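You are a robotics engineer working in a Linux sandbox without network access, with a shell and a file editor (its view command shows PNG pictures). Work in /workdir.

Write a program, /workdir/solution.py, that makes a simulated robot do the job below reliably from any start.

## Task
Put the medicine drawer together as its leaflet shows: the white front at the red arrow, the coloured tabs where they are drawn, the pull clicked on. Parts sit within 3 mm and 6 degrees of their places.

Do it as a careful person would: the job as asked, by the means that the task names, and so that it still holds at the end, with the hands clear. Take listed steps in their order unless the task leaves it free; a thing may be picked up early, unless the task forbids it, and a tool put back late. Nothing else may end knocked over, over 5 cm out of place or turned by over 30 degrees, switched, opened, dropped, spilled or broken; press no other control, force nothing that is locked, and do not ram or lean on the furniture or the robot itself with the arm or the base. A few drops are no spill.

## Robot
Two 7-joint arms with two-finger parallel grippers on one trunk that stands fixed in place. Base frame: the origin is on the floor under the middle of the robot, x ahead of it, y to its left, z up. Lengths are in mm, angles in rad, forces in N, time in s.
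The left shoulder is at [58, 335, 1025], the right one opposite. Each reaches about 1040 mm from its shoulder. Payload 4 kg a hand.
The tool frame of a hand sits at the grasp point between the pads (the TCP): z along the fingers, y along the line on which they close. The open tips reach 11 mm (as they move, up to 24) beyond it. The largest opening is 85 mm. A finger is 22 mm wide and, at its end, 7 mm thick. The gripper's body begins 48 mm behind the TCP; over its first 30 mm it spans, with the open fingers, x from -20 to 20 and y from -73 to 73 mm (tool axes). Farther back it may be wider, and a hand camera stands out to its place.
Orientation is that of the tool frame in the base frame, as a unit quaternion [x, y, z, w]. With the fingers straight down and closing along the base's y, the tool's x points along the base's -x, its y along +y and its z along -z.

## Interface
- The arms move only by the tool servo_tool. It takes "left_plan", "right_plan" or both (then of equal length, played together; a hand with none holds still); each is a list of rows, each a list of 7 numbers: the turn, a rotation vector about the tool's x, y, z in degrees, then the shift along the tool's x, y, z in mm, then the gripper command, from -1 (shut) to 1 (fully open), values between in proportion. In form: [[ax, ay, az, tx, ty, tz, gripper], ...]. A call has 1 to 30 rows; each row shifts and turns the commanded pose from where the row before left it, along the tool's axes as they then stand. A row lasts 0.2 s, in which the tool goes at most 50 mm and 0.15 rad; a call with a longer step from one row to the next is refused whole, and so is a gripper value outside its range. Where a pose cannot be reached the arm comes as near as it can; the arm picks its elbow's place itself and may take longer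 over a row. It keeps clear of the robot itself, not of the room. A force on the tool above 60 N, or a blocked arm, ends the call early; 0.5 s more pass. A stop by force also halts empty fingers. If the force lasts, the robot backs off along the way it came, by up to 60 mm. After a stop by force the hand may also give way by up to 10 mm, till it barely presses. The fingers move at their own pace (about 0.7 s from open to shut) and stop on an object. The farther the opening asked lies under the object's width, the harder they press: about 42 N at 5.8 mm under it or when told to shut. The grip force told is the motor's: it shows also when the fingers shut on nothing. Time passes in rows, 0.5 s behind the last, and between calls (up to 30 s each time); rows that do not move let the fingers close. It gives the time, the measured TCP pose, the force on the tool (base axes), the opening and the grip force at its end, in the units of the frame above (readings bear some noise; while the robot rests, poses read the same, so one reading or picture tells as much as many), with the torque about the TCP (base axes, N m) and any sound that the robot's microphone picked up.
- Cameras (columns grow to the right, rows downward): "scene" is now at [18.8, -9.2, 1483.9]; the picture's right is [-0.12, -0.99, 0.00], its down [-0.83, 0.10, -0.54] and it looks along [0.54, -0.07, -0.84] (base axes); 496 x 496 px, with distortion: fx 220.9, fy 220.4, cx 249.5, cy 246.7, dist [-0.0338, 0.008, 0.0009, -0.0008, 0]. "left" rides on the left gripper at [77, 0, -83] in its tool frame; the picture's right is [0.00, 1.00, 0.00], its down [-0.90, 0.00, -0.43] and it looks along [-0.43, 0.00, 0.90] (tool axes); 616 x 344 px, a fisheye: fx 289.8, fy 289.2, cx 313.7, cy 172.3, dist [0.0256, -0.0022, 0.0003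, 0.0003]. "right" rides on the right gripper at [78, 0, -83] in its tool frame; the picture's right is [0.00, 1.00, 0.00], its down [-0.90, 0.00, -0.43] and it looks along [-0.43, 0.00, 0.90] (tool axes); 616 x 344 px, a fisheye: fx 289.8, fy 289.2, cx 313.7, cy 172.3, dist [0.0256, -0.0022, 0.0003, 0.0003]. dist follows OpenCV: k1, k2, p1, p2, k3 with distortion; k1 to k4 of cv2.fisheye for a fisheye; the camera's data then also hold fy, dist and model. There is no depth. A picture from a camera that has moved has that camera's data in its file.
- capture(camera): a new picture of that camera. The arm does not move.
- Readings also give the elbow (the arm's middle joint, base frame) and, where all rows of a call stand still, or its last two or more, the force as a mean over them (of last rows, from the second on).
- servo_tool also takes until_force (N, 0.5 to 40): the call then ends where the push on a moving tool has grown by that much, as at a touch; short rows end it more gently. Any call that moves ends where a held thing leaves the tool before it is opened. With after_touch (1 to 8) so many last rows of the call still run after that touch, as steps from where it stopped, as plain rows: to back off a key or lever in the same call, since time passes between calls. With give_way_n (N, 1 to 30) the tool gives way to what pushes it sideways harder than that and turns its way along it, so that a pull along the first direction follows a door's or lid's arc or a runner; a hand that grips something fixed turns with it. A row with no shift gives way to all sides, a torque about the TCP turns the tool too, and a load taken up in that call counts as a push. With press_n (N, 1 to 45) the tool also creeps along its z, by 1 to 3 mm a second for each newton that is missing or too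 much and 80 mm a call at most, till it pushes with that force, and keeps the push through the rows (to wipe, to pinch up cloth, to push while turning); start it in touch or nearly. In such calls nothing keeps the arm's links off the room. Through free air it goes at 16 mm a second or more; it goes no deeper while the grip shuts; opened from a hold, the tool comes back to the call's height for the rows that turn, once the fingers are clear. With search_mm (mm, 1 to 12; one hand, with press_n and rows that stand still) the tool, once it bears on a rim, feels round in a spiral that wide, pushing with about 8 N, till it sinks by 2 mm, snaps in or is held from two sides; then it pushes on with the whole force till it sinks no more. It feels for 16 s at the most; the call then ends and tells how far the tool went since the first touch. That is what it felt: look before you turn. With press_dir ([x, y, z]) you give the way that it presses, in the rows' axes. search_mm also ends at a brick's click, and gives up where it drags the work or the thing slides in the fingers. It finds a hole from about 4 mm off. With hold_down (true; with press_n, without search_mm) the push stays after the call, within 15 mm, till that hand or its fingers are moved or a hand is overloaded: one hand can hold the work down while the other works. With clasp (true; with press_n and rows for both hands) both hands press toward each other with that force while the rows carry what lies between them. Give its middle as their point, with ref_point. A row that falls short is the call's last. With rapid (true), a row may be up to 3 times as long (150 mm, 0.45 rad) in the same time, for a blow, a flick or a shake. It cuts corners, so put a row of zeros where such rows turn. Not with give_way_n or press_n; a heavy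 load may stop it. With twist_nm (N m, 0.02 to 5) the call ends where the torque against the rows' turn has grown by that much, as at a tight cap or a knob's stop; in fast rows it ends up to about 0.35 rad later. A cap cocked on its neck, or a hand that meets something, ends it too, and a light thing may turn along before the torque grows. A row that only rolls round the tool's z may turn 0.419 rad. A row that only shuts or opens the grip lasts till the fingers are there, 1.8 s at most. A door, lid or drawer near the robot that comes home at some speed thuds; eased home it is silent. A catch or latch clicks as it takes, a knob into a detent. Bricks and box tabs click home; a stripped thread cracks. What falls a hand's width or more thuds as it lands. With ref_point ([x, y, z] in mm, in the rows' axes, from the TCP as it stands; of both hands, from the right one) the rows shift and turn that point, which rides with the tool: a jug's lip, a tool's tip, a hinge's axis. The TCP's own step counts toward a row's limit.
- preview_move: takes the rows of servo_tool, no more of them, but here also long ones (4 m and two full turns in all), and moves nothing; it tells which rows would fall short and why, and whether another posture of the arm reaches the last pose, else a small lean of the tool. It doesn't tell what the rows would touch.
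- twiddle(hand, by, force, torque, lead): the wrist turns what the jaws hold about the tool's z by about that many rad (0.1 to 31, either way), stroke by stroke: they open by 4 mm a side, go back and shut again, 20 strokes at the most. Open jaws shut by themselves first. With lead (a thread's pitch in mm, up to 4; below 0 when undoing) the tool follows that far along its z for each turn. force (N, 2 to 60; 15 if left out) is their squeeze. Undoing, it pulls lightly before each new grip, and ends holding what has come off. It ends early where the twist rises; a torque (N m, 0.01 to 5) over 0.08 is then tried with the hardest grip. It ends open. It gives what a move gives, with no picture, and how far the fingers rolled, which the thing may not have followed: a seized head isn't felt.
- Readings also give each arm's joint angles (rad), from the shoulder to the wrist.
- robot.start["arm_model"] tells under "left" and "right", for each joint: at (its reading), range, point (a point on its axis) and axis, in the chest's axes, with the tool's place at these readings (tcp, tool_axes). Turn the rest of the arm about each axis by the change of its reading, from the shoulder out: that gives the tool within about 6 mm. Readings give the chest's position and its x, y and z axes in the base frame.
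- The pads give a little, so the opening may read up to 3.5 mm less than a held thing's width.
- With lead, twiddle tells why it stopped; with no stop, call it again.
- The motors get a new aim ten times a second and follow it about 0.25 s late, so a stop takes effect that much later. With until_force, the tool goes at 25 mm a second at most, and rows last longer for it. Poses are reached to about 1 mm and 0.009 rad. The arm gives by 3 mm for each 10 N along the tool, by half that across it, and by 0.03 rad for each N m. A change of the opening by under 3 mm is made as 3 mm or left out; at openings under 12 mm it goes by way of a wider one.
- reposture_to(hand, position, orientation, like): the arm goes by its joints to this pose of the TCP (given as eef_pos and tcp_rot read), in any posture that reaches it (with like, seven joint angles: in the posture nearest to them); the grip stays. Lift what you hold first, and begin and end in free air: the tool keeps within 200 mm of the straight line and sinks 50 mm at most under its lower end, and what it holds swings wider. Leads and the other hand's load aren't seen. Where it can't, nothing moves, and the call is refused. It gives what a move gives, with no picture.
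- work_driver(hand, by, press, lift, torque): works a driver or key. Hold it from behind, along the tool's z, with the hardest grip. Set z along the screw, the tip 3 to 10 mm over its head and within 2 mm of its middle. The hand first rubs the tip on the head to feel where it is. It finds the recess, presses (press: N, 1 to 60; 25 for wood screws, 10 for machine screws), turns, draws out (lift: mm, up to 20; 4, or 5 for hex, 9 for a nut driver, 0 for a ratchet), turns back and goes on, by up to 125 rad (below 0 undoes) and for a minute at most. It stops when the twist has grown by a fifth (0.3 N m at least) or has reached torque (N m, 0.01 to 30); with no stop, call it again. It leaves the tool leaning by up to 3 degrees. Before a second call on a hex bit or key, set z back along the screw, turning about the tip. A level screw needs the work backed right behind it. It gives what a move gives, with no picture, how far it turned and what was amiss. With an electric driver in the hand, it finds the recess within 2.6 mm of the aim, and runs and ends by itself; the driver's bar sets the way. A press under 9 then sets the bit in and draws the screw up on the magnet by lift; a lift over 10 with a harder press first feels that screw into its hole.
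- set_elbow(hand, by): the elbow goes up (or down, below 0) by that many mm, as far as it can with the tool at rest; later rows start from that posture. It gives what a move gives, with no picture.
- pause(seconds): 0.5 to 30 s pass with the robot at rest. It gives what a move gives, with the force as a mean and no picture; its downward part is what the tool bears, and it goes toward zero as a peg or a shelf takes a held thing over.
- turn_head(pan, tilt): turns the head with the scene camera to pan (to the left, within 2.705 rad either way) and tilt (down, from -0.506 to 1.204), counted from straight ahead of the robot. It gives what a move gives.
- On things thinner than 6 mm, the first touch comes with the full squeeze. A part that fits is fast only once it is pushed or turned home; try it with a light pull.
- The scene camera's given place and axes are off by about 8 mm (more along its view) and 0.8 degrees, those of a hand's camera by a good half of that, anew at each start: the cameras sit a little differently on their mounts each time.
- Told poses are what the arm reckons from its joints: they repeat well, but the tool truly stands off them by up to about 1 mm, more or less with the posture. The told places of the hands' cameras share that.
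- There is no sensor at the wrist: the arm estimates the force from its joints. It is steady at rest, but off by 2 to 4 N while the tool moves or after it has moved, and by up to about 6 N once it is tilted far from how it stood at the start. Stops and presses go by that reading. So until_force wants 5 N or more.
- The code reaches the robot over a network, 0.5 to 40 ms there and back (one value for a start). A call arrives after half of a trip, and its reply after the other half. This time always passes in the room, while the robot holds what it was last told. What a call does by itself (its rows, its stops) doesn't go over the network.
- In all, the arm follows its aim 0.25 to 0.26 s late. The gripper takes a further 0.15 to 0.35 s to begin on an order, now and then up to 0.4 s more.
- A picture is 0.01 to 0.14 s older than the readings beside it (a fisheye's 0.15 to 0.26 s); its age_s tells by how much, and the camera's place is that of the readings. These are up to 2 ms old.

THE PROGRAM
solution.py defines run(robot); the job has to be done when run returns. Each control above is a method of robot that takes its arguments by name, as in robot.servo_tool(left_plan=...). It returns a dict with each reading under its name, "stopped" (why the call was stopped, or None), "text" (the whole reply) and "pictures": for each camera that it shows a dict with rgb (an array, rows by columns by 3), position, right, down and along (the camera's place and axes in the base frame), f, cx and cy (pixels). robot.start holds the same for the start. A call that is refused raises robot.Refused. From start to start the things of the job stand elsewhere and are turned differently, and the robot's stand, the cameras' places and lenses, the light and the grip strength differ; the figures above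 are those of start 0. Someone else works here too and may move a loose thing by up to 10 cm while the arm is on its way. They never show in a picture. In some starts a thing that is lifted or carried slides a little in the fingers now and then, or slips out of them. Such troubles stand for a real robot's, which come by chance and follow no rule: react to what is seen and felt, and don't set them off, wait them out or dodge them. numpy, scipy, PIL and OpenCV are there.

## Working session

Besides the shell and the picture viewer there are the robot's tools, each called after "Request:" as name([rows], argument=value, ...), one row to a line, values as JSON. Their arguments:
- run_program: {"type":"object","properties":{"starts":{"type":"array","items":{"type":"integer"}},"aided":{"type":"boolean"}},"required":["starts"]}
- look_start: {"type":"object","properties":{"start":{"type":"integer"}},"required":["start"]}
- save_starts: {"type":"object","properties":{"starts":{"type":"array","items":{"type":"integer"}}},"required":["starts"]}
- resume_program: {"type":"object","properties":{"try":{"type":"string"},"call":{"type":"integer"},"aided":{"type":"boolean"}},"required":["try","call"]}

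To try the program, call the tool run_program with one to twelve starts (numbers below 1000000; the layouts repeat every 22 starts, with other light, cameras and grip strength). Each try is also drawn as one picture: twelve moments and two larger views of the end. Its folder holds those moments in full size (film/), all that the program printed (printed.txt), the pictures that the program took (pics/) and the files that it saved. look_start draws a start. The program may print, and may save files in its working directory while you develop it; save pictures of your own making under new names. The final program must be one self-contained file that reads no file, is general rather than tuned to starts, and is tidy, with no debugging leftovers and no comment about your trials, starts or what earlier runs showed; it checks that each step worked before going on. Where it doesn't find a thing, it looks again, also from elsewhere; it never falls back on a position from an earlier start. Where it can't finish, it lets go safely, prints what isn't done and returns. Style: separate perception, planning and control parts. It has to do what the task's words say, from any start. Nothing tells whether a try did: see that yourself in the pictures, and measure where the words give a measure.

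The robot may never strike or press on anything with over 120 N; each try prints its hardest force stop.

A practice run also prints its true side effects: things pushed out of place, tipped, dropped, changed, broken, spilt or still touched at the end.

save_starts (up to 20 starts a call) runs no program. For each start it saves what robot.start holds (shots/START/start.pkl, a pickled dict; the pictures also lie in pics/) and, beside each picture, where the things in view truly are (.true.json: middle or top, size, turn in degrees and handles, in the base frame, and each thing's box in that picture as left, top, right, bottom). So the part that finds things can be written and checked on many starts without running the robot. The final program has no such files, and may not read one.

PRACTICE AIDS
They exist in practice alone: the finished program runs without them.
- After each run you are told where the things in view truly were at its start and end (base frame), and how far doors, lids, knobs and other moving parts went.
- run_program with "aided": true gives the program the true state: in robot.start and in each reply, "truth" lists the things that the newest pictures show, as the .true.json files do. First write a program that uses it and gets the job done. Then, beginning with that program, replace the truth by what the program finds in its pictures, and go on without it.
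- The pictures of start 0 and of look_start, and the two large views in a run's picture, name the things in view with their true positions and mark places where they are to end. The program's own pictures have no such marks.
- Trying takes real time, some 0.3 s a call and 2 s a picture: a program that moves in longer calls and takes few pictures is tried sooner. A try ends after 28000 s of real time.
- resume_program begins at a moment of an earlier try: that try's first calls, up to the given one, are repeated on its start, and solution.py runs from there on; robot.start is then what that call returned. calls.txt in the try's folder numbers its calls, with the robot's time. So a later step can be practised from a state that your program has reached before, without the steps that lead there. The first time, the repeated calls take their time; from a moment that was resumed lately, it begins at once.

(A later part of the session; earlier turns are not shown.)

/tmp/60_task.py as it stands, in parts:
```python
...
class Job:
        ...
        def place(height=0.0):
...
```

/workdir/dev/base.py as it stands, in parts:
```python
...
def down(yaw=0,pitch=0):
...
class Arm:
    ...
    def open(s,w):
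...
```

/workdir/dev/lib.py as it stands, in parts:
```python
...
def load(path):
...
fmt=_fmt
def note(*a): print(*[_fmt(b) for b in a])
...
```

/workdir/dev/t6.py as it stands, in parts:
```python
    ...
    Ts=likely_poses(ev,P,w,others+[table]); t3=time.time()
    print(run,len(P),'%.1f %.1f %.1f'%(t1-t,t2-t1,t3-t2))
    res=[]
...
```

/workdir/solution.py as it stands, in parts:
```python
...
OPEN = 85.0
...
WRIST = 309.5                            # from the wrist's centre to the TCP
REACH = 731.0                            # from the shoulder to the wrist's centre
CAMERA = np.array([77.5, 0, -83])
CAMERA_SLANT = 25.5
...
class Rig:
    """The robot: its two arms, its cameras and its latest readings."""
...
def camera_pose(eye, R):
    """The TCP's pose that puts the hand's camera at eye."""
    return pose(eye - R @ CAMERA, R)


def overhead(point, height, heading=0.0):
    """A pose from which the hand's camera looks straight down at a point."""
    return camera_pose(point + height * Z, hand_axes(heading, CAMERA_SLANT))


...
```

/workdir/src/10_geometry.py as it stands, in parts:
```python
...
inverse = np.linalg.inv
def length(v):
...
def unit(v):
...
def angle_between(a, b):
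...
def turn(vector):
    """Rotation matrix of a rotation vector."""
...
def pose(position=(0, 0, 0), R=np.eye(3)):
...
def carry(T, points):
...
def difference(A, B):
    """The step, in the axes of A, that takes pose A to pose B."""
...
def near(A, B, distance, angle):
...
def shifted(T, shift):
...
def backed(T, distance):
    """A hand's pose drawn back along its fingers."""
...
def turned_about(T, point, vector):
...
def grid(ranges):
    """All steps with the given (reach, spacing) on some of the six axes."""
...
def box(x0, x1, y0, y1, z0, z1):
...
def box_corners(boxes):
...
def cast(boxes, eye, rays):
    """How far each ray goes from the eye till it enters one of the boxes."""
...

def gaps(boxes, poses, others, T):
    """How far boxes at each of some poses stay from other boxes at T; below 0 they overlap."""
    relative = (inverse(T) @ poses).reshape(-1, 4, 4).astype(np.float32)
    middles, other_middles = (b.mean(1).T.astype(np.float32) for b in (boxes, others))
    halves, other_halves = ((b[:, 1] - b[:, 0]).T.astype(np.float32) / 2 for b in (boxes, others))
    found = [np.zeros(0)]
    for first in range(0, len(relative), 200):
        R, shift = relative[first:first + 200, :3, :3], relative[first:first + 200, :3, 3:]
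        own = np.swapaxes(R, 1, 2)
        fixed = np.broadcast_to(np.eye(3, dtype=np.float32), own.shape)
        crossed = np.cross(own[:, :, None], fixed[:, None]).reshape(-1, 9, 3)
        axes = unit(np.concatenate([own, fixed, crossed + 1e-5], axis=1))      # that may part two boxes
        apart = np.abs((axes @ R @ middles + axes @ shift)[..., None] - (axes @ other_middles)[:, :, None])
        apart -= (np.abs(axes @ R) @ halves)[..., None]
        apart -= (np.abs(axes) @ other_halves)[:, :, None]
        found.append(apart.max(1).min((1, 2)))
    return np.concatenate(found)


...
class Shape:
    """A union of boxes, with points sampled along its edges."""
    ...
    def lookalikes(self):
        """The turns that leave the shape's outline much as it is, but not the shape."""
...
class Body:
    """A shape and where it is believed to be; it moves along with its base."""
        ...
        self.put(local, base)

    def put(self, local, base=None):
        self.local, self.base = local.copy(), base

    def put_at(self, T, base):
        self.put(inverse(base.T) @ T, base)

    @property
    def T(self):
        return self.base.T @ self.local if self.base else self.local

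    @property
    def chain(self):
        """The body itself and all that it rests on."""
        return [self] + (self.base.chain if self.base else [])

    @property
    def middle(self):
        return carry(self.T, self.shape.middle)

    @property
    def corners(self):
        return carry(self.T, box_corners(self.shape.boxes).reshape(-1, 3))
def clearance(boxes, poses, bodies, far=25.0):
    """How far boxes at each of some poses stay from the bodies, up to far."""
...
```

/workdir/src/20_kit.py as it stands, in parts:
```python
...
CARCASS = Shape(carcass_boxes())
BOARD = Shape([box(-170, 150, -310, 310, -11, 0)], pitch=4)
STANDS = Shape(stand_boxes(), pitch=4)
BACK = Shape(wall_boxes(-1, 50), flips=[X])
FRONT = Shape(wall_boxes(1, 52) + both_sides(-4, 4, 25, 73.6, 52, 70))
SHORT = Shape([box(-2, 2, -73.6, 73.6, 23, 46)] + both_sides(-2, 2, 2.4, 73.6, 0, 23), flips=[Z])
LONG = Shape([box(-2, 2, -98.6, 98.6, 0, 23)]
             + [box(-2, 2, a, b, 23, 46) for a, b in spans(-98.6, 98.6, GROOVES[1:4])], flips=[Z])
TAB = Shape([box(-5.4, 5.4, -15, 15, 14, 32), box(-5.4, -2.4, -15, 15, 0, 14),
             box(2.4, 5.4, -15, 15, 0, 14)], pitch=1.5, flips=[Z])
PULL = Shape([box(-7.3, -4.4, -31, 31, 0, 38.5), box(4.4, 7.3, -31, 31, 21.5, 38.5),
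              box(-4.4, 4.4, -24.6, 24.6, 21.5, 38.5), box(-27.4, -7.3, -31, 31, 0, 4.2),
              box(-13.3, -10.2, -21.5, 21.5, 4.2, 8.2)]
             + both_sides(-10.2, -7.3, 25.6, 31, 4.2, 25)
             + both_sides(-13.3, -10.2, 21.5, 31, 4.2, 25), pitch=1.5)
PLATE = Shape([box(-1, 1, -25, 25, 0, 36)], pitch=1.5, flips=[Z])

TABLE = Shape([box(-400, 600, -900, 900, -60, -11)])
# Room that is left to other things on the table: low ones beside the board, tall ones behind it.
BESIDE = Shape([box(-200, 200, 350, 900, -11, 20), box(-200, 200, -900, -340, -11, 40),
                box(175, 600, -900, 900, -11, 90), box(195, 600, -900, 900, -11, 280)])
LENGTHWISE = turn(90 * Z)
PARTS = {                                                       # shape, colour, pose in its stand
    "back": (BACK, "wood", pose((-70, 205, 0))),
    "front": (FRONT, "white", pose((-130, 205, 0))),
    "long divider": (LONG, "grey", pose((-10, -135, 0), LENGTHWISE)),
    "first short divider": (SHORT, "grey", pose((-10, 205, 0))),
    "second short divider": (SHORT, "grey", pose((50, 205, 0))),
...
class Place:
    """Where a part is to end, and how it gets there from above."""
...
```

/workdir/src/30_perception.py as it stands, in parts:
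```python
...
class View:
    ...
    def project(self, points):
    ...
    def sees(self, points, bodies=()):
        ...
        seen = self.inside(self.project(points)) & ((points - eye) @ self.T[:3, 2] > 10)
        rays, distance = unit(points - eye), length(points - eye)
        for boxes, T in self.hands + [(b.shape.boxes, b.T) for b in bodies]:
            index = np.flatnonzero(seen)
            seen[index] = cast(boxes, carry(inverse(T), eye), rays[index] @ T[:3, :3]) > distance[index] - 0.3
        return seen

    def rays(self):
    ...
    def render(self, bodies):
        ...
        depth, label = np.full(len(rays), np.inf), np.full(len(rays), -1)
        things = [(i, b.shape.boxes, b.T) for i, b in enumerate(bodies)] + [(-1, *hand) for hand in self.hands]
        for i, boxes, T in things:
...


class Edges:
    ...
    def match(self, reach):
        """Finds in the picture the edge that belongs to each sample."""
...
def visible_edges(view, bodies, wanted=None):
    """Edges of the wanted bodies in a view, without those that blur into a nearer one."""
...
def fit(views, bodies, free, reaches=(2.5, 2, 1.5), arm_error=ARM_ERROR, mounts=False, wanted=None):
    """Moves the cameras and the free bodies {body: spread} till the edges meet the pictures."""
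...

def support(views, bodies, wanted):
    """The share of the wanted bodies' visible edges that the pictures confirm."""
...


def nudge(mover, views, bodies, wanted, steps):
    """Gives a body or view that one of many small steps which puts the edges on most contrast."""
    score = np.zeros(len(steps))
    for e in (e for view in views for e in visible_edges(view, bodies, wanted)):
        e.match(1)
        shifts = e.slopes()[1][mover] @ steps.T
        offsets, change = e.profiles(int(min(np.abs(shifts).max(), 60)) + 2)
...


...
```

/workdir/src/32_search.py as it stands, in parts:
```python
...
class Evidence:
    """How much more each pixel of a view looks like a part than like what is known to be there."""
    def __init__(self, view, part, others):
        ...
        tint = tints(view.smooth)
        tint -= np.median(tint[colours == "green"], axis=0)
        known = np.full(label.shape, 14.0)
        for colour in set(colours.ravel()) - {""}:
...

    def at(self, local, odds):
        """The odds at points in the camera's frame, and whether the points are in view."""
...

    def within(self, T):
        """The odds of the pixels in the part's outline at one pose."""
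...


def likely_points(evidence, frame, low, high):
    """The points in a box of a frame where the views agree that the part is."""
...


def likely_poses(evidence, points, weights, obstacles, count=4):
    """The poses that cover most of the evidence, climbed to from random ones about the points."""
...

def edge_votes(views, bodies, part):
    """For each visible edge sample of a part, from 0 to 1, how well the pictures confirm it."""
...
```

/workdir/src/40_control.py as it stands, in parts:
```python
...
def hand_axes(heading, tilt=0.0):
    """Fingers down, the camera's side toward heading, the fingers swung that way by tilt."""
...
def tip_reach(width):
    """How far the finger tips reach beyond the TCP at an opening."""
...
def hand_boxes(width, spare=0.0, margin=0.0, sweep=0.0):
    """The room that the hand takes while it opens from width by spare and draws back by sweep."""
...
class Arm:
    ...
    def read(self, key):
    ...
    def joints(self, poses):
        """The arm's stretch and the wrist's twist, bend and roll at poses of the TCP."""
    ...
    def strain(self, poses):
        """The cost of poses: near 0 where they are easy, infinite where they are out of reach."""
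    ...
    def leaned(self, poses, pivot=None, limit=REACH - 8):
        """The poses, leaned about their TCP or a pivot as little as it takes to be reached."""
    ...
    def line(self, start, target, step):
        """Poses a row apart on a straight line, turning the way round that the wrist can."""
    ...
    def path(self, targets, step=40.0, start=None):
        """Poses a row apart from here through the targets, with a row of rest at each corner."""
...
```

View /tmp/a.png

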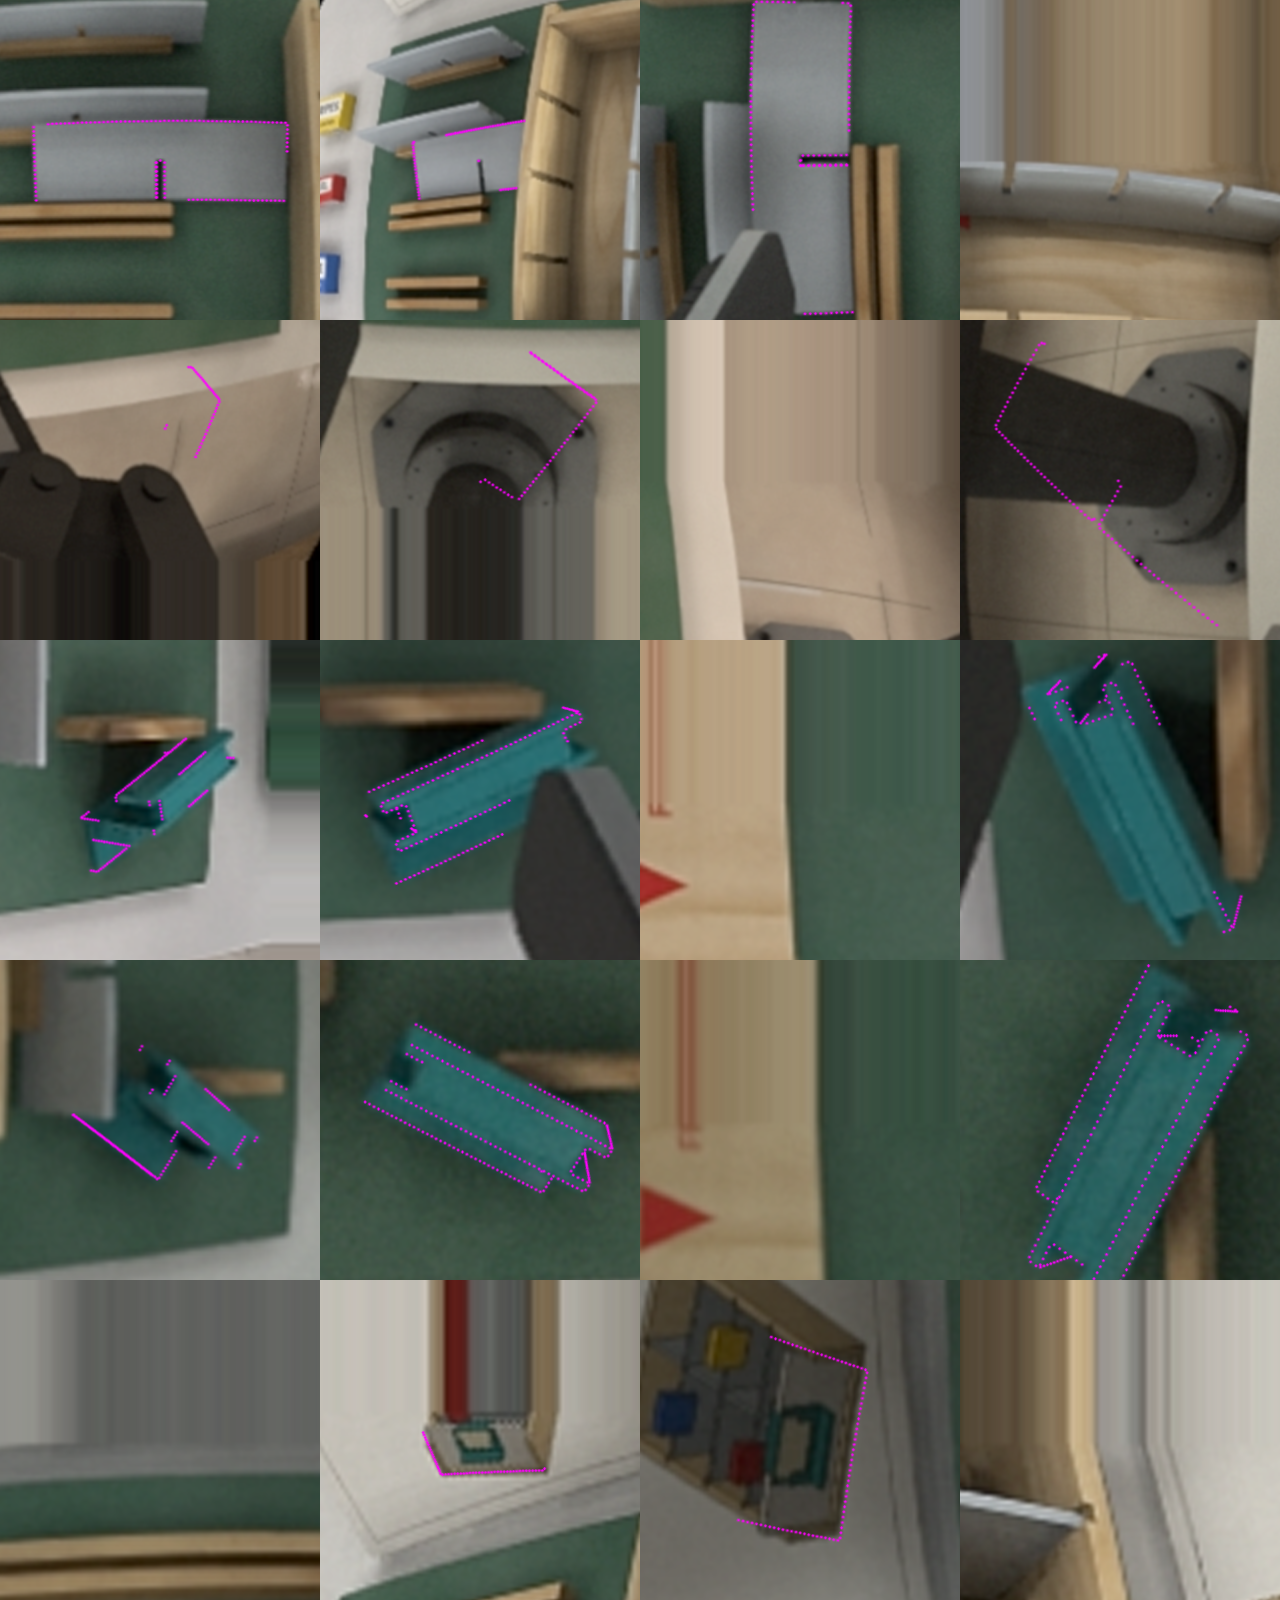

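```bash
cd /workdir; python3 - <<'EOF'
s=open('/workdir/src/20_kit.py').read()
s=s.replace('''TABLE = Shape([box(-400, 600, -900, 900, -60, -11)])
''','''TABLE = Shape([box(-400, 600, -900, 900, -60, -11)])
APRONS = [Shape([box(-195, 150 + far, -310 - wide, 310 + wide, -60, -11)]) for far, wide in ((25, 35), (110, 170))]
''')
open('/workdir/src/20_kit.py','w').write(s)

s=open('/workdir/src/10_geometry.py').read()
s=s.replace('''def gaps(boxes''','''def in_sight(eye, points, things):
    """Which points are not hidden from the eye by one of the things (boxes, pose)."""
    rays, distance = unit(points - eye), length(points - eye)
    seen = np.ones(len(points), bool)
    for boxes, T in things:
        seen[seen] = cast(boxes, carry(inverse(T), eye), rays[seen] @ T[:3, :3]) > distance[seen] - 0.3
    return seen


def gaps(boxes''')
s=s.replace('''    @property
    def middle(self):
        return carry(self.T, self.shape.middle)
''','''    @property
    def thing(self):
        return self.shape.boxes, self.T

    @property
    def middle(self):
        return carry(self.T, self.shape.middle)
''')
open('/workdir/src/10_geometry.py','w').write(s)

s=open('/workdir/src/30_perception.py').read()
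s=s.replace('''        rays, distance = unit(points - eye), length(points - eye)
        for boxes, T in self.hands + [(b.shape.boxes, b.T) for b in bodies]:
            index = np.flatnonzero(seen)
            seen[index] = cast(boxes, carry(inverse(T), eye), rays[index] @ T[:3, :3]) > distance[index] - 0.3
        return seen
''','''        seen[seen] = in_sight(eye, points[seen], self.hands + [body.thing for body in bodies])
        return seen

    def reached(self, T):
        """The pose to command for a pose that this view shows, given the arm's error here."""
        return pose(carry(self.told @ self.mount @ inverse(self.T), T[:3, 3]), T[:3, :3])
''')
s=s.replace("things = [(i, b.shape.boxes, b.T) for i, b in enumerate(bodies)]","things = [(i, *body.thing) for i, body in enumerate(bodies)]")
i=s.index('def support('); j=s.index('def nudge(')
s=s[:i]+'''def edge_votes(views, bodies, wanted):
    """For each visible edge sample of the wanted bodies, from 0 to 1, how well the pictures confirm it."""
    votes = [np.zeros(0)]
    for e in (e for view in views for e in visible_edges(view, bodies, wanted)):
        e.match(2)
        votes.append((np.abs(e.offsets) < 0.8) * e.weights)
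    return np.concatenate(votes)


def support(views, bodies, wanted):
    votes = edge_votes(views, bodies, wanted)
    return votes.sum() / max(len(votes), 20)


'''+s[j:]
s=s.replace('''    for e in (e for view in views for e in visible_edges(view, bodies, wanted)):
        e.match(1)
''','''    for e in (e for view in views for e in visible_edges(view, bodies, wanted)):
        e.match(1)
''')
open('/workdir/src/30_perception.py','w').write(s)

s=open('/workdir/src/32_search.py').read()
s=s[:s.index('def edge_votes')]
i=s.index('    def within(self, T):'); j=s.index('def likely_points')
s=s[:i]+'''    def about(self, T):
        """The odds of the pixels in the part's outline at one pose, and of those around it."""
        pixels = self.view.project(carry(T, self.shape.points))
        low, high = np.maximum([pixels.min(0) - 10, pixels.max(0) + 11], 0).astype(int)
        crop = np.s_[low[1]:high[1], low[0]:high[0]]
        rays = self.view.rays()[crop].reshape(-1, 3) @ T[:3, :3]
        distance = cast(self.shape.boxes, carry(inverse(T), self.view.T[:3, 3]), rays)
        within, odds = distance < self.depth[crop].ravel() + 1.5, self.odds[crop].ravel()
        return odds[within], odds[~within]


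def overlap(evidence, T):
    """How well the part's outline at a pose and the pixels that look like it agree, from 0 to 1."""
    within, around = map(np.concatenate, zip(*(e.about(T) for e in evidence)))
    agreeing = np.maximum(within, 0).sum()
    return agreeing / (agreeing + np.maximum(-within, 0).sum() + around[around > 0.5].sum() + 20)


'''+s[j:]
s=s.replace('''        tint -= np.median(tint[colours == "green"], axis=0)
''','''        if (colours == "green").any():
            tint -= np.median(tint[colours == "green"], axis=0)
''')
open('/workdir/src/32_search.py','w').write(s)
EOF
cat > src/35_scene.py <<'EOF'
# Spreads of what a fit may change: shifts along, then turns about the body's x, y and z.
FLAT = 0.01
ON_TABLE = (30, 30, 30, FLAT, FLAT, 5)
ON_BOARD = (3, 3, FLAT, FLAT, FLAT, 2)
IN_STAND = (0.5, 3, 0.3, 0.2, 2, 0.4)
LOOSE = (3, 3, 3, 6, 6, 6)
SEATED = (0.3, 0.3, 0.15, 0.1, 0.4, 0.2)
STEADY = (0.3, 0.3, 0.3, 0.05, 0.05, 0.05)
SHAKE = grid({0: (4, 0.5), 1: (4, 0.5), 2: (2, 1)})


class Scene:
    """What is where: the board with its stands, the carcass and the parts."""

    def __init__(self, T):
        self.board = Body("board", BOARD, T, colour="green")
        self.carcass = Body("carcass", CARCASS, T, colour="wood")
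        self.stands, self.table, self.beside, *self.aprons = (
            Body("fixture", shape, np.eye(4), self.board, "brown" if shape is STANDS else "table")
            for shape in (STANDS, TABLE, BESIDE, *APRONS))
        self.parts = {name: Body(name, shape, home, self.board, colour)
                      for name, (shape, colour, home) in PARTS.items()}
        self.missing = set()        # parts that are not where they were believed to be
        self.strayed = set()        # parts that have lain loose, so that they may be turned over

    @property
    def level(self):
        return self.board.T[2, 3]

    def bodies(self, *but):
        known = [self.board, self.stands, self.carcass, *self.parts.values()]
        return [body for body in known if body not in but and not self.missing.intersection(body.chain)]

    def obstacles(self, *but):
        return self.bodies(*but) + [self.table, self.beside]

    def on(self, base, *but):
        return [body for body in self.bodies(*but) if base in body.chain]

    def lock(self, views, base, *but):
        """Sets the views right by the edges of a base and of what rests on it."""
        wanted = self.on(base, *but)
        for view in views:
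            nudge(view, [view], self.bodies(), wanted, SHAKE)
        fit(views, self.bodies(), {self.carcass: ON_BOARD}, wanted=wanted)

    def lock_on_all(self, views):
        """Sets the views right by the board, then finds how far the carcass has slid."""
        self.lock(views, self.board)
        drawer = self.on(self.carcass)
        if support(views, self.bodies(), drawer) < 0.45:
            before = self.carcass.local.copy(), support(views, self.bodies(), drawer)
            for reach, step, angle in ((30, 2, 12), (6, 1, 3)):
                nudge(self.carcass, views, self.bodies(), drawer,
                      grid({0: (reach, step), 1: (reach, step), 5: (angle, angle / 6)}))
            fit(views, self.bodies(), {self.carcass: ON_BOARD}, (4, 3, 2), STEADY, wanted=drawer)
            if support(views, self.bodies(), drawer) < before[1] + 0.1:
                self.carcass.put(before[0])
        fit(views, self.bodies(), {self.carcass: ON_BOARD})

    def evidence(self, views, part, apron=0):
        return [Evidence(view, part, self.bodies(part) + [self.aprons[apron]]) for view in views]

    def shows(self, views, part):
        """Whether the views show a part where it is believed to be."""
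        edges = support(views, self.bodies(), [part])
        colours = overlap(self.evidence(views, part, 1), part.T) if edges < 0.6 else 1.0
        note("shows", part.name, edges, colours)
        return edges + colours / 2 > 0.68

    def best_of(self, views, part, poses, evidence=()):
        """Fits a part from each of some poses and leaves it at the best; returns its edge support."""
        bodies, base, results = self.bodies(part) + [part], part.base, []
        for T in poses:
            part.put(T)
            fit(views, bodies, {part: LOOSE}, (3, 2, 1.5), STEADY, wanted=[part])
            votes = edge_votes(views, bodies, [part])
            colours = sum(e.about(part.T)[0].sum() for e in evidence)
            sunk = max(-clearance(part.shape.boxes, part.T, self.bodies(part))[0] - 2, 0)
            results.append(((votes - 0.4).sum() + colours / 8 - 20 * sunk, votes.sum() / max(len(votes), 20), part.T))
        note("best of", [r[0] for r in results], [r[1] for r in results])
        _, edges, T = max(results, key=lambda result: result[0])
        part.put(inverse(base.T) @ T if base else T, base)
        return edges

    def find(self, views, part, apron=0, about=None):
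        """Searches the views for a part in any pose, on an apron or about a point."""
        evidence, obstacles = self.evidence(views, part, apron), self.bodies(part) + [self.table]
        shape = self.aprons[apron].shape
        low, high = np.r_[shape.low[:2], -9], np.r_[shape.high[:2], 110]
        if about is not None:
            middle, radius = carry(inverse(self.board.T), about), part.shape.size.max() / 2 + 20
            low, high = np.maximum(low, middle - radius), np.minimum(high, middle + radius)
        points, weights = likely_points(evidence, self.board.T, low, high)
        for _ in range(3):
            if len(points) < 5:
                break
            poses = likely_poses(evidence, points, weights, obstacles)
            turned = [poses[0] @ F for F in part.shape.lookalikes()[1:]]
            edges = self.best_of(views, part, poses + turned, evidence)
            colours, gap = overlap(evidence, part.T), clearance(part.shape.boxes, part.T, obstacles)[0]
            note("FIND", part.name, len(points), edges, colours, gap, difference(self.board.T, part.T))
            if edges + colours / 2 > 0.6 and colours > 0.3 and abs(gap) < 4:
                part.put_at(part.T, self.board)
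                self.missing.discard(part)
                self.strayed.add(part)
                return True
            elsewhere = length(points - part.middle) > part.shape.size.max() / 2 + 10
            points, weights = points[elsewhere], weights[elsewhere]
        return False

    def rest(self, part):
        """Lays a found part onto what bears it."""
        T, obstacles = part.T, self.bodies(part) + [self.table]
        up = max(np.r_[T[:3, :3].T, -T[:3, :3].T], key=lambda axis: axis[2])
        if angle_between(up, Z) * part.shape.size.max() < 110:
            T = turned_about(T, part.middle, unit(np.cross(up, Z)) * angle_between(up, Z))
        lifts = np.arange(-2, 2.05, 0.1)
        free = clearance(part.shape.boxes, shifted(T, lifts[:, None] * Z), obstacles) > 0
        if free.any() and not free.all():
            part.put_at(shifted(T, lifts[free][0] * Z), self.board)


EOF
cat > src/50_plan.py <<'EOF'
# ----------------------------------------------------------------------------
# Planning
# ----------------------------------------------------------------------------
STANDOFF = 70.0                 # from where a hand looks at its grasp
HOVER = 6.0                     # over the mouth of the grooves
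HANDOVER_COST = 5.0
ROOMS = ((22, 3.0, 0.0), (12, 2.0, 0.6), (7, 0.7, 1.6))     # spare opening, margin round the hand, cost


@dataclass
class Grasps:
    """Poses of the TCP in a part's frame, with the fingers' widths and a cost for each."""
    poses: np.ndarray
    widths: np.ndarray
    costs: np.ndarray

    def __getitem__(self, index):
        return Grasps(self.poses[index], self.widths[index], self.costs[index])

    def costing(self, costs):
        return Grasps(self.poses, self.widths, costs)

    def cheapest(self, count):
        """The indices of the cheapest grasps, and of as many spread over the dearer ones."""
        order = np.argsort(self.costs)[:np.isfinite(self.costs).sum()]
        return np.r_[order[:count], order[count::max(1, len(order) // count)]]


@dataclass
class Hold:
    """How an arm holds, or is to hold, a part."""
    arm: Arm
    part: Body
    grasp: np.ndarray
    width: float
    aligned: bool = True        # False where the part may still tip between the pads

    @property
    def grasps(self):
        return Grasps(self.grasp[None], np.array([self.width]), np.zeros(1))


def pinches(shape, closing):
    """Ways to pinch a shape along one axis: (pose of the finger tips, width, cost, thickness if flush)."""
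    u, v = (axis for axis in range(3) if axis != closing)
    counts = np.where(np.arange(3) == closing, 1, np.clip(np.ceil(2 * shape.size), 1, 100)).astype(int)
    cell = shape.size / counts
    cells = shape.low + (np.array(list(np.ndindex(*counts))) + 0.5) * cell
    flat = cells[:, None, [u, v]]
    inside = ((flat > shape.boxes[:, 0, [u, v]]) & (flat < shape.boxes[:, 1, [u, v]])).all(2)
    cells, inside = cells[inside.any(1)], inside[inside.any(1)]
    tops = np.where(inside, shape.boxes[:, 1, closing], -np.inf).max(1)
    bottoms = np.where(inside, shape.boxes[:, 0, closing], np.inf).min(1)
    thin, step = min(u, v, key=lambda axis: shape.size[axis]), 4 if shape.size.max() < 70 else 8
    for angle in np.radians(np.arange(0, 360, 15)):
        y, z = np.eye(3)[closing], np.cos(angle) * np.eye(3)[u] + np.sin(angle) * np.eye(3)[v]
        x = np.cross(y, z)
        across, along = (cells - shape.middle) @ x, (cells - shape.middle) @ z
        for side in step * np.arange(np.ceil(across.min() / step), across.max() / step):
            strip = np.flatnonzero(np.abs(across - side) < 11)
            first, last = along[strip].min() - 0.3, along[strip].max() + 0.3
            tips = [(first + depth, 0.0) for depth in (6, 9, 13, 18, 25) if first + depth < last + 5]
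            if shape.size[thin] < 12 and abs(z[thin]) > 0.45:       # with the tips flush with the far face
                room = shape.size[thin] / 2 - np.sign(z[thin]) * side * x[thin] - 11 * abs(x[thin])
                tips += [((room - less) / abs(z[thin]), shape.size[thin] * (less == 0.8 and abs(z[thin]) > 0.99))
                         for less in (0, 0.8, 1.6)]
            for tip, thickness in tips:
                pad = strip[along[strip] < tip]
                top, bottom = tops[pad].max(initial=-np.inf), bottoms[pad].min(initial=np.inf)
                touch = cells[pad[(tops[pad] > top - 0.3) & (bottoms[pad] < bottom + 0.3)]]
                area = len(touch) * cell[u] * cell[v]
                if area > 14:
                    lever, radius = length(touch.mean(0) - shape.middle), length(touch.std(0))
                    point = shape.middle + side * x + tip * z + ((top + bottom) / 2 - shape.middle[closing]) * y
                    yield pose(point, np.c_[x, y, z]), top - bottom, 90 / area + lever / radius / 8, thickness


@functools.cache
def grasps_of(shape):
    """All grasps of a shape; a thin one may also be taken by its edges while it lies askew."""
    found = []
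    for closing in np.flatnonzero(shape.size < OPEN - 8):
        for tips, width, cost, thickness in pinches(shape, closing):
            found.append((tips, width, cost))
            for roll in (-24, -16, -8, 8, 16, 24) if thickness else ():
                sine, cosine = np.abs(np.sin(np.radians(roll))), np.cos(np.radians(roll))
                askew = (tips @ pose((0.8 - thickness / 2) * Z, turn(roll * X))
                         @ pose(((width * sine + thickness * cosine) / 2 - 0.3) * Z))
                found.append((askew, width * cosine + thickness * sine, cost + abs(roll) / 10))
    tips, widths, costs = map(np.array, zip(*found))
    widths = widths.round(1)
    poses = tips @ pose(-tip_reach(widths)[:, None] * Z)
    grasps = Grasps(np.r_[poses, poses @ pose(R=turn(180 * Z))], np.tile(widths, 2), np.tile(costs, 2))
    itself = [Body("part", shape, np.eye(4))]
    return grasps[hand_clearance(grasps.poses, grasps.widths + 2.6, itself, 20, 1.0, 60) > 0]


def hand_clearance(poses, widths, bodies, *room):
    """How far hands of some widths stay from the bodies."""
    found = np.zeros(len(poses))
    for width in np.unique(widths):
        found[widths == width] = clearance(hand_boxes(width, *room), poses[widths == width], bodies, 8.0)
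    return found


def between_hands(given, taken):
    """How far a hand at each given grasp stays from one at each taken grasp, as they come and go."""
    found = np.full((len(given.costs), len(taken.costs)), -1.0)
    angles = angle_between(given.poses[:, None, :3, 2], taken.poses[:, :3, 2])
    for a, b in itertools.product(np.unique(given.widths), np.unique(taken.widths)):
        i, j = np.nonzero((angles > 55) & (angles < 155) & (given.widths == a)[:, None] & (taken.widths == b))
        found[i, j] = gaps(hand_boxes(b, 14, 0, STANDOFF), taken.poses[j], hand_boxes(a, 11, 0, STANDOFF), given.poses[i])
    return found


def tightness(gap, least):
    """The cost of a small gap."""
    return np.where(gap > least, 2 * np.exp(-np.maximum(gap - least, 0) / 2.5), np.inf)


def slant(poses):
    """The cost of fingers and a camera that do not point down."""
    look = poses[..., :3, :3] @ turn(-CAMERA_SLANT * Y) @ Z
    tilt = angle_between(poses[..., :3, 2], -Z)
    return np.where(tilt < 80, (tilt / 70) ** 2 + (angle_between(look, -Z) / 55) ** 2, np.inf)


def camera_pose(eye, R):
    """The TCP's pose that puts the hand's camera at eye."""
    return pose(eye - R @ CAMERA, R)


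def overhead(point, height, heading=0.0):
    """A pose from which the hand's camera looks straight down at a point."""
    return camera_pose(point + height * Z, hand_axes(heading, CAMERA_SLANT))


def parked(arm):
    return pose((470, arm.side * 430, 1030), hand_axes(-45 * arm.side, 25))


def uncrossed(arm, poses, other_poses):
    """Whether the wrists keep to their own sides, with room for the forearms."""
    return arm.side * (carry(poses, -WRIST * Z) - carry(other_poses, -WRIST * Z))[..., 1] > 170


class GraspPlanner:
    """Chooses how to take a part so that it can be put in, if need be by way of the other hand."""

    def __init__(self, scene, arms):
        self.scene, self.arms = scene, arms

    def hand_at(self, arm, part, grasps):
        """The hand's poses for grasps of a part that stands or lies, leaned where it is far away."""
        poses = part.T @ grasps.poses
        pivots = carry(poses, tip_reach(grasps.widths.mean()) * Z)
        pivots[:, 2] = part.corners[:, 2].min()
        return arm.leaned(poses, pivots, REACH - 3.5)

    def takes(self, arm, part):
        """All grasps with the cost of taking the part so from where it is, and the spare openings."""
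        grasps = grasps_of(part.shape)
        poses = self.hand_at(arm, part, grasps)
        lean = angle_between(poses[:, :3, 2], (part.T @ grasps.poses)[:, :3, 2])
        costs = (grasps.costs + np.where(lean < 4, lean / 2, np.inf) + slant(poses) / 2
                 + (arm.strain(poses) + arm.strain(arm.leaned(backed(poses, STANDOFF)))) / 2)
        spares, extras = np.zeros(len(costs)), np.full(len(costs), np.inf)
        for spare, margin, extra in ROOMS:
            i = np.flatnonzero(np.isfinite(costs) & np.isinf(extras))
            i = i[hand_clearance(backed(poses[i], 0.4), grasps.widths[i], self.scene.obstacles(part),
                                 spare, margin, STANDOFF) > 0]
            spares[i], extras[i] = spare, extra
        return grasps.costing(costs + extras), spares

    def puts(self, arm, part, place, grasps):
        """For each grasp the cost of putting the part in, the symmetry used and how high it is let go."""
        shorts = [0.0] if place.clicks else np.arange(0, min(place.depth - 9, 11), 1.5)
        costs = np.full((len(grasps.costs), len(part.shape.symmetries), len(shorts)), np.inf)
        for s, symmetry in enumerate(part.shape.symmetries):
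            seated = place.at() @ symmetry @ grasps.poses
            hover = place.at(place.depth + HOVER, place.aside) @ symmetry @ grasps.poses
            fixed = (arm.strain(seated) + arm.strain(hover)) / 2 + slant(seated) * (3 if place.clicks else 1)
            fixed += (s > 0) * (0.5 if part in self.scene.strayed else 6)
            i = np.flatnonzero(np.isfinite(fixed + grasps.costs))
            for k, short in enumerate(shorts):
                gap = hand_clearance(shifted(seated[i], short * Z), grasps.widths[i],
                                     self.scene.obstacles(part), 11)
                costs[i, s, k] = fixed[i] + short / 3 + tightness(gap, 1.0)
                i = i[gap < 5]
        s, k = np.divmod(costs.reshape(len(costs), -1).argmin(1), len(shorts))
        return costs.min((1, 2)), s, np.asarray(shorts)[k]

    def finishing(self, arm, part, place, handovers):
        """The best grasps for an arm to be handed the part in, with so many hand-overs still to come."""
        grasps = grasps_of(part.shape)
        if not handovers:
            grasps = grasps.costing(grasps.costs + self.puts(arm, part, place, grasps)[0])
            return grasps[grasps.cheapest(120)]
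        grasps, onward = grasps[grasps.cheapest(150)], self.finishing(arm.other, part, place, handovers - 1)
        costs = (tightness(between_hands(grasps, onward), 2.5) + onward.costs).min(1, initial=np.inf)
        grasps = grasps.costing(grasps.costs + costs + HANDOVER_COST)
        return grasps[grasps.cheapest(120)]

    def meeting(self, arm, part, given, taken):
        """The cost and the part's pose for a hand-over, with the hands in a V over the board."""
        up, across = -unit(given[:3, 2] + taken[:3, 2]), arm.side * unit(taken[:3, 2] - given[:3, 2])
        R = turn(grid({3: (30, 15), 4: (45, 15), 5: (60, 15)})[:, 3:]) @ np.array([np.cross(across, up), across, up])
        point = carry(self.scene.board.T, (-90, np.clip(-self.scene.board.T[1, 3], -50, 50), 190))
        poses = pose(point, R) @ pose(-part.shape.middle)
        costs = np.where(uncrossed(arm, poses @ given, poses @ taken), 0.0, np.inf)
        for hand, grasp in ((arm, given), (arm.other, taken)):
            costs += hand.strain(poses @ grasp) + hand.strain(backed(poses @ grasp, STANDOFF))
            costs += (angle_between((poses @ grasp)[:, :3, 2], -Z) / 75) ** 4
        return costs.min() / 2, poses[costs.argmin()]

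    def handover(self, arm, part, offered, onward):
        """The best of the offered grasps to hand over from: (cost, its index, the other's hold, meeting)."""
        index, best = offered.cheapest(60), (np.inf, None, None, None)
        costs = offered.costs[index, None] + tightness(between_hands(offered[index], onward), 2.5) + onward.costs
        for pair in np.argsort(costs, axis=None)[:150]:
            i, j = np.unravel_index(pair, costs.shape)
            if costs[i, j] + HANDOVER_COST >= best[0]:
                break
            cost, T = self.meeting(arm, part, offered.poses[index[i]], onward.poses[j])
            if costs[i, j] + HANDOVER_COST + cost < best[0]:
                best = (costs[i, j] + HANDOVER_COST + cost, index[i],
                        Hold(arm.other, part, onward.poses[j], onward.widths[j]), T)
        return best

    def choose(self, part, place, offers):
        """Of the grasps {arm: grasps} the best: (arm, its index, the other's hold or None, meeting)."""
        plans = []
        for arm, offered in offers.items():
            costs = offered.costs + self.puts(arm, part, place, offered)[0]
            plans.append((costs.min(), arm, costs.argmin(), None, None))
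        for later, good_enough in ((0, 10), (1, 25)):
            for arm, offered in offers.items():
                if min(plan[0] for plan in plans) > good_enough and np.isfinite(offered.costs).any():
                    cost, *plan = self.handover(arm, part, offered, self.finishing(arm.other, part, place, later))
                    plans.append((cost, arm, *plan))
        note("plans", [plan[0] for plan in plans])
        cost, *plan = min(plans, key=lambda plan: plan[0])
        if np.isinf(cost):
            raise NoGrasp(f"there is no way to hold the {part.name}")
        return plan

    def take(self, part, place):
        """The hold in which to take a part, and the spare opening for it."""
        takes = {arm: self.takes(arm, part) for arm in self.arms}
        arm, i, _, _ = self.choose(part, place, {arm: takes[arm][0] for arm in self.arms})
        grasps, spares = takes[arm]
        aligned = np.abs(grasps.poses[i, :3, 1]).max() > 0.999 and part not in self.scene.strayed
        return Hold(arm, part, grasps.poses[i], grasps.widths[i], aligned), spares[i]


class NoGrasp(Trouble):
    """No hand can take a part as it lies."""


class MotionPlanner:
    """Finds free ways for the hands, and poses from which their cameras see well."""

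    def __init__(self, scene, holds):
        self.scene, self.holds = scene, holds

    def pieces(self, arm):
        """The hand and its load, each as (boxes, pose in the tool's frame)."""
        hold = self.holds.get(arm)
        if hold:
            return [(hand_boxes(hold.width), np.eye(4)), (hold.part.shape.boxes, inverse(hold.grasp))]
        return [(hand_boxes(min(arm.width, arm.opening), abs(arm.width - arm.opening)), np.eye(4))]

    def room(self, arm, poses):
        obstacles = self.scene.obstacles(*(hold.part for hold in self.holds.values()))
        return np.min([clearance(boxes, poses @ T, obstacles, 10.0) for boxes, T in self.pieces(arm)], axis=0)

    def apart(self, arm, poses, other_poses):
        """How far the two hands with their loads are from each other."""
        return np.min([gaps(a, poses @ A, b, other_poses @ B) for a, A in self.pieces(arm)
                       for b, B in self.pieces(arm.other)], axis=0)

    def raised(self, arm, T, height):
        """A pose, lifted till the hand and its load are that high over the board."""
        lowest = min(carry(T @ local, box_corners(boxes))[..., 2].min() for boxes, local in self.pieces(arm))
        return arm.leaned(shifted(T, max(self.scene.level + height - lowest, 0) * Z))

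    def is_free(self, arm, corners):
        """Whether the way through the corners can be gone; it may be tight where it begins and ends."""
        ends = self.room(arm, np.array([corners[0], corners[-1]]))
        for k, (a, b) in enumerate(zip(corners, corners[1:])):
            poses = np.array([a, *arm.line(a, b, 15.0)])
            least = 8.0
            if len(corners) > 2 and k in (0, len(corners) - 2):
                least = min(least, ends[int(k > 0)] - 1.5)
            slacks = arm.slacks(poses)
            if ((slacks < np.minimum(slacks[[0, -1]].min(0), 0) - 5).any()
                    or np.abs(np.diff(arm.joints(poses)[3])).max() > 90 or self.room(arm, poses).min() < least):
                return False
        return True

    def ways(self, arm, target):
        """Free paths to a pose, the shortest first."""
        start, lists = arm.T, [[]]
        if near(start, target, 1, 0.5):
            yield np.array([start])
        for middle, height in itertools.product(([], [parked(arm)]), (90, 130, 190)):
            lists.append([self.raised(arm, start, height), *middle, self.raised(arm, target, height)])
        for corners in lists:
            if self.is_free(arm, [start, *corners, target]):
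                yield arm.path([*corners, target])

    def together(self, arm, target, other_target):
        """Paths for both hands on which they stay apart; one may have to wait for the other."""
        others = list(itertools.islice(self.ways(arm.other, other_target), 3))
        for a, b in ((a, b) for a in itertools.islice(self.ways(arm, target), 4) for b in others):
            for delay in (0, 6, -6, len(a), -len(b)):
                count = max(len(a) + max(-delay, 0), len(b) + max(delay, 0))
                A, B = (p[np.clip(np.arange(count) - max(d, 0), 0, len(p) - 1)] for p, d in ((a, -delay), (b, delay)))
                apart, sides = self.apart(arm, A, B), uncrossed(arm, A, B)
                if apart.min() > min(20, apart[0] - 2, apart[-1] - 2) and (sides.all() or not sides[[0, -1]].all()):
                    return {arm: A, arm.other: B}
        return None

    def outlooks(self, arm, point, distance):
        """Poses in reach from which a hand's camera looks at a point, their costs, and the lines of sight."""
        heading, tilt, roll = (v.ravel()[:, None] for v in np.meshgrid(np.arange(0, 360, 30), (30, 45), np.arange(0, 360, 30)))
        R = hand_axes(heading, tilt) @ turn(roll * Z)
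        poses = camera_pose(point - distance * R[:, :, 2], R @ turn((CAMERA_SLANT - 6) * Y))
        costs = arm.strain(poses) + arm.strain(self.raised_all(poses))
        i = np.flatnonzero(np.isfinite(costs))
        i = i[clearance(hand_boxes(OPEN), poses[i], self.scene.obstacles(), 20.0) > 15]
        return poses[i], costs[i] / 2, R[i, :, 2]

    def raised_all(self, poses):
        return shifted(poses, 10 * Z)

    def shares_seen(self, poses, points, things):
        """The share of the points that an open hand's camera sees from each pose."""
        fingers = hand_boxes(OPEN)[:8]
        return np.array([in_sight(carry(T, CAMERA), points, things + [(fingers, T)]).mean() for T in poses])

    def watch(self, hold, T, lowest):
        """Where the free hand best watches a held part at T, which is then lowered to lowest."""
        arm, shape, holder = hold.arm.other, hold.part.shape, T @ hold.grasp
        poses, costs, sights = self.outlooks(arm, carry(T, 8 * Z), 160 + 0.45 * shape.size.max())
        for other in (shifted(holder, 50 * Z), holder, lowest @ hold.grasp):
            free = uncrossed(arm, poses, other) & (gaps(hand_boxes(OPEN), poses, hand_boxes(hold.width, 11), other) > 25)
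            costs = np.where(free, costs, np.inf)
        costs += 3 * (1 - np.abs(sights @ T[:3, 0])) + 0.5 * (sights @ T[:3, 0] < 0) * (shape is PULL)
        best = np.argsort(costs)[:min(40, np.isfinite(costs).sum())]
        if not len(best):
            return parked(arm)
        things = [body.thing for body in self.scene.bodies(hold.part)] + [(hand_boxes(hold.width), holder)]
        points = carry(T, shape.points[::len(shape.points) // 80])
        return poses[best[(costs[best] - 4 * self.shares_seen(poses[best], points, things)).argmin()]]

    def close_ups(self, arms, part, count=3):
        """Arms and poses for close looks at a loose part from several sides."""
        things = [body.thing for body in self.scene.bodies(part)]
        points = carry(part.T, part.shape.points[::len(part.shape.points) // 60])
        options = []
        for arm in arms:
            poses, costs, sights = self.outlooks(arm, part.middle, 165 + 0.3 * part.shape.size.max())
            costs = costs - 4 * self.shares_seen(poses, points, things) + 2 * np.abs(sights[:, 2])
            options += [[cost, arm, T, unit(sight[:2])] for T, cost, sight in zip(poses, costs, sights)]
        chosen = []
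        for _ in range(count if options else 0):
            _, arm, T, side = min(options, key=lambda option: option[0])
            chosen.append((arm, T))
            for option in options:
                option[0] += 5 * max(option[3] @ side, 0) ** 2
        return chosen


EOF
cat > dev/sim.py <<'EOF'
# a fake rig for offline planner tests
from lib import *
class FakeRobot:
    def __init__(s): s.start=pickle.load(open('/workdir/shots/0/start.pkl','rb'))
def setarm(arm,T,w=None):
    arm.rig.readings[arm.name+'_eef_pos']=T[:3,3]; arm.rig.readings[arm.name+'_tcp_rot']=Rotation.from_matrix(T[:3,:3]).as_quat()
    if w is not None: arm.rig.readings[arm.name+'_width']=w; arm.opening=w
def world(b):
    rig=Rig(FakeRobot()); S=Scene(pose((690,b,751))); P=S.parts; C=S.carcass
    for a in rig.arms: setarm(a,parked(a))
    pl={'back':Place(C,pose((100,0,5)),50),'front':Place(C,pose((-100,0,5)),50),'long divider':Place(C,pose((0,0,5),LENGTHWISE),50),
     'first short divider':Place(C,pose((50,0,5)),50),'second short divider':Place(C,pose((0,0,5)),50),'third short divider':Place(C,pose((-50,0,5)),50),
     'red tab':Place(P['third short divider'],pose((0,36,32)),14),'yellow tab':Place(P['second short divider'],pose((0,-36,32)),14),'blue tab':Place(P['first short divider'],pose((0,36,32)),14),
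     'pull':Place(P['front'],pose((0,0,30.6)),18,clicks=True),'name plate':Place(P['pull'],pose((-8.75,0,4.2)),21,-4)}
    return rig,S,pl
def desc(h):
    g=h.grasp; return '%s w%.1f tip%s z%s x%s'%(h.arm.name[0],h.width,fmt(carry(g,tip_reach(h.width)*Z).round(0)),fmt(g[:3,2]),fmt(g[:3,0].round(1)))
EOF
cat > dev/t7.py <<'EOF'
from sim import *
for sh in (BACK,FRONT,LONG,SHORT,TAB,PULL,PLATE):
    t=time.time(); g=grasps_of(sh); print(len(g.costs),len(np.unique(g.widths)),'%.1f'%(time.time()-t),end=' | ')
print()
for b in (20,-80):
    rig,S,pl=world(b); G=GraspPlanner(S,rig.arms); holds={}; M=MotionPlanner(S,holds)
    for n,p in pl.items():
        part=S.parts[n]; t=time.time(); h,sp=G.take(part,p); t1=time.time()
        c,s,short=G.puts(h.arm,part,p,h.grasps); holds[h.arm]=h
        T=p.at(p.depth+HOVER,p.aside); W=M.watch(h,T,p.at()); t2=time.time()
        setarm(h.arm,shifted(G.hand_at(h.arm,part,h.grasps)[0],18*Z)); setarm(h.arm.other,parked(h.arm.other))
        r=M.together(h.arm,T@h.grasp,W)
        print(n[:8],desc(h),sp,s,short,'eye',fmt((carry(W,CAMERA)-T[:3,3]).round()),r and len(r[h.arm]),'%.1f %.1f %.1f'%(t1-t,t2-t1,time.time()-t2))
        holds.clear(); part.put(p.local,p.base)
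EOF
cd dev; python3 t7.py 2>&1 | sed 's/\.00//g'
```

```text
7716 5 0.3 | 7610 9 0.3 | 7994 5 0.3 | 6500 5 0.3 | 6744 8 0.3 | 7558 10 0.4 | 5824 9 0.3 | 
plans [3.21 4.60]
back l w8.0 tip[0 38 40] z[0 -0.71 -0.71] x[0 -0.70 0.70] 22.0 [0] [0.] eye [-139 80 168] 15 0.3 0.0 0.1
plans [0.70 0.63]
front r w8.0 tip[0 1 30] z[0 0.26 -0.97] x[0 1 0.30] 22.0 [0] [0.] eye [80 139 168] 13 0.4 0.0 0.1
plans [0.70 0.74]
long div l w4.0 tip[0 0 25] z[0 -0.26 -0.97] x[0 -1 0.30] 22.0 [0] [0.] eye [0 -176 184] 11 0.5 0.0 0.1
plans [0.95 1.14]
first sh l w4.0 tip[0 25 25] z[0 -0.26 -0.97] x[0 -1 0.30] 22.0 [0] [0.] eye [-160 0 168] None 0.5 0.0 0.1
plans [0.93 2.98]
second s l w4.0 tip[0 25 25] z[0 -0.26 -0.97] x[0 -1 0.30] 22.0 [0] [0.] eye [-160 0 168] None 0.5 0.0 0.1
plans [2.52 inf]
third sh l w4.0 tip[0 -24 25] z[0 -0.26 -0.97] x[0 -1 0.30] 22.0 [0] [0.] eye [0 -160 168] 13 0.3 0.0 0.1
plans [1.43 1.12]
red tab r w10.8 tip[0 2 22] z[0 0.26 -0.97] x[0 1 0.30] 22.0 [0] [0.] eye [0 123 131] 13 0.5 0.0 0.1
plans [2.07 1.13]
yellow t r w10.8 tip[0 2 22] z[0 0.26 -0.97] x[0 1 0.30] 22.0 [0] [0.] eye [-195 421 330] 11 0.4 0.0 0.1
plans [2.89 1.51]
blue tab r w30.0 tip[3 0 21] z[0.26 0 -0.97] x[1 0 0.30] 22.0 [0] [0.] eye [-245 349 330] 13 0.2 0.0 0.1
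plans [1.44 1.47]
pull l w14.6 tip[0 -5 33] z[0 -0.26 -0.97] x[0 -1 0.30] 22.0 [0] [0.] eye [0 -133 141] 12 0.4 0.0 0.1
plans [6.57 4.65]
name pla r w2.0 tip[0 0 30] z[0 -0 -1] x[0 1 -0] 22.0 [0] [7.5] eye [-82 385 320] 14 0.9 0.0 0.1
plans [inf 3]
back r w8.0 tip[0 -14 39] z[0 0.71 -0.71] x[0 0.70 0.70] 12.0 [0] [0.] eye [-160 0 168] 19 0.3 0.0 0.1
plans [0.68 0.66]
front r w8.0 tip[0 1 30] z[0 0.26 -0.97] x[0 1 0.30] 22.0 [0] [0.] eye [-160 0 168] None 0.4 0.0 0.1
plans [0.97 0.80]
long div r w4.0 tip[0 -0 21] z[0 -0 -1] x[0 -1 0] 22.0 [0] [0.] eye [0 176 184] 13 0.5 0.0 0.1
plans [1.18 0.93]
first sh r w4.0 tip[0 -25 25] z[0 0.26 -0.97] x[0 1 0.30] 22.0 [0] [0.] eye [-160 0 168] None 0.4 0.0 0.1
plans [0.92 1.39]
second s l w4.0 tip[0 25 25] z[0 -0.26 -0.97] x[0 -1 0.30] 22.0 [0] [0.] eye [-139 -80 168] 50 0.4 0.0 0.1
plans [2.73 inf]
third sh l w4.0 tip[0 -30 35] z[0 -0.50 -0.87] x[0 -0.90 0.50] 22.0 [0] [0.] eye [0 -160 168] 13 0.3 0.0 0.1
plans [2.15 1.13]
red tab r w10.8 tip[0 2 22] z[0 0.26 -0.97] x[0 1 0.30] 22.0 [0] [0.] eye [0 123 131] 13 0.4 0.0 0.1
plans [4.34 1.14]
yellow t r w10.8 tip[0 2 22] z[0 0.26 -0.97] x[0 1 0.30] 22.0 [0] [0.] eye [-195 521 330] 11 0.3 0.0 0.0
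plans [inf 1.49]
blue tab r w30.0 tip[3 0 21] z[0.26 0 -0.97] x[1 0 0.30] 22.0 [0] [0.] eye [-245 449 330] 13 0.2 0.0 0.0
plans [1.97 1.48]
pull r w14.6 tip[0 5 33] z[0 0.26 -0.97] x[0 1 0.30] 22.0 [0] [0.] eye [-133 0 141] None 0.4 0.0 0.1
plans [7.86 4.66]
name pla r w2.0 tip[0 0 30] z[0 -0 -1] x[0 1 -0] 22.0 [0] [7.5] eye [-82 485 320] 14 0.8 0.0 0.0
```

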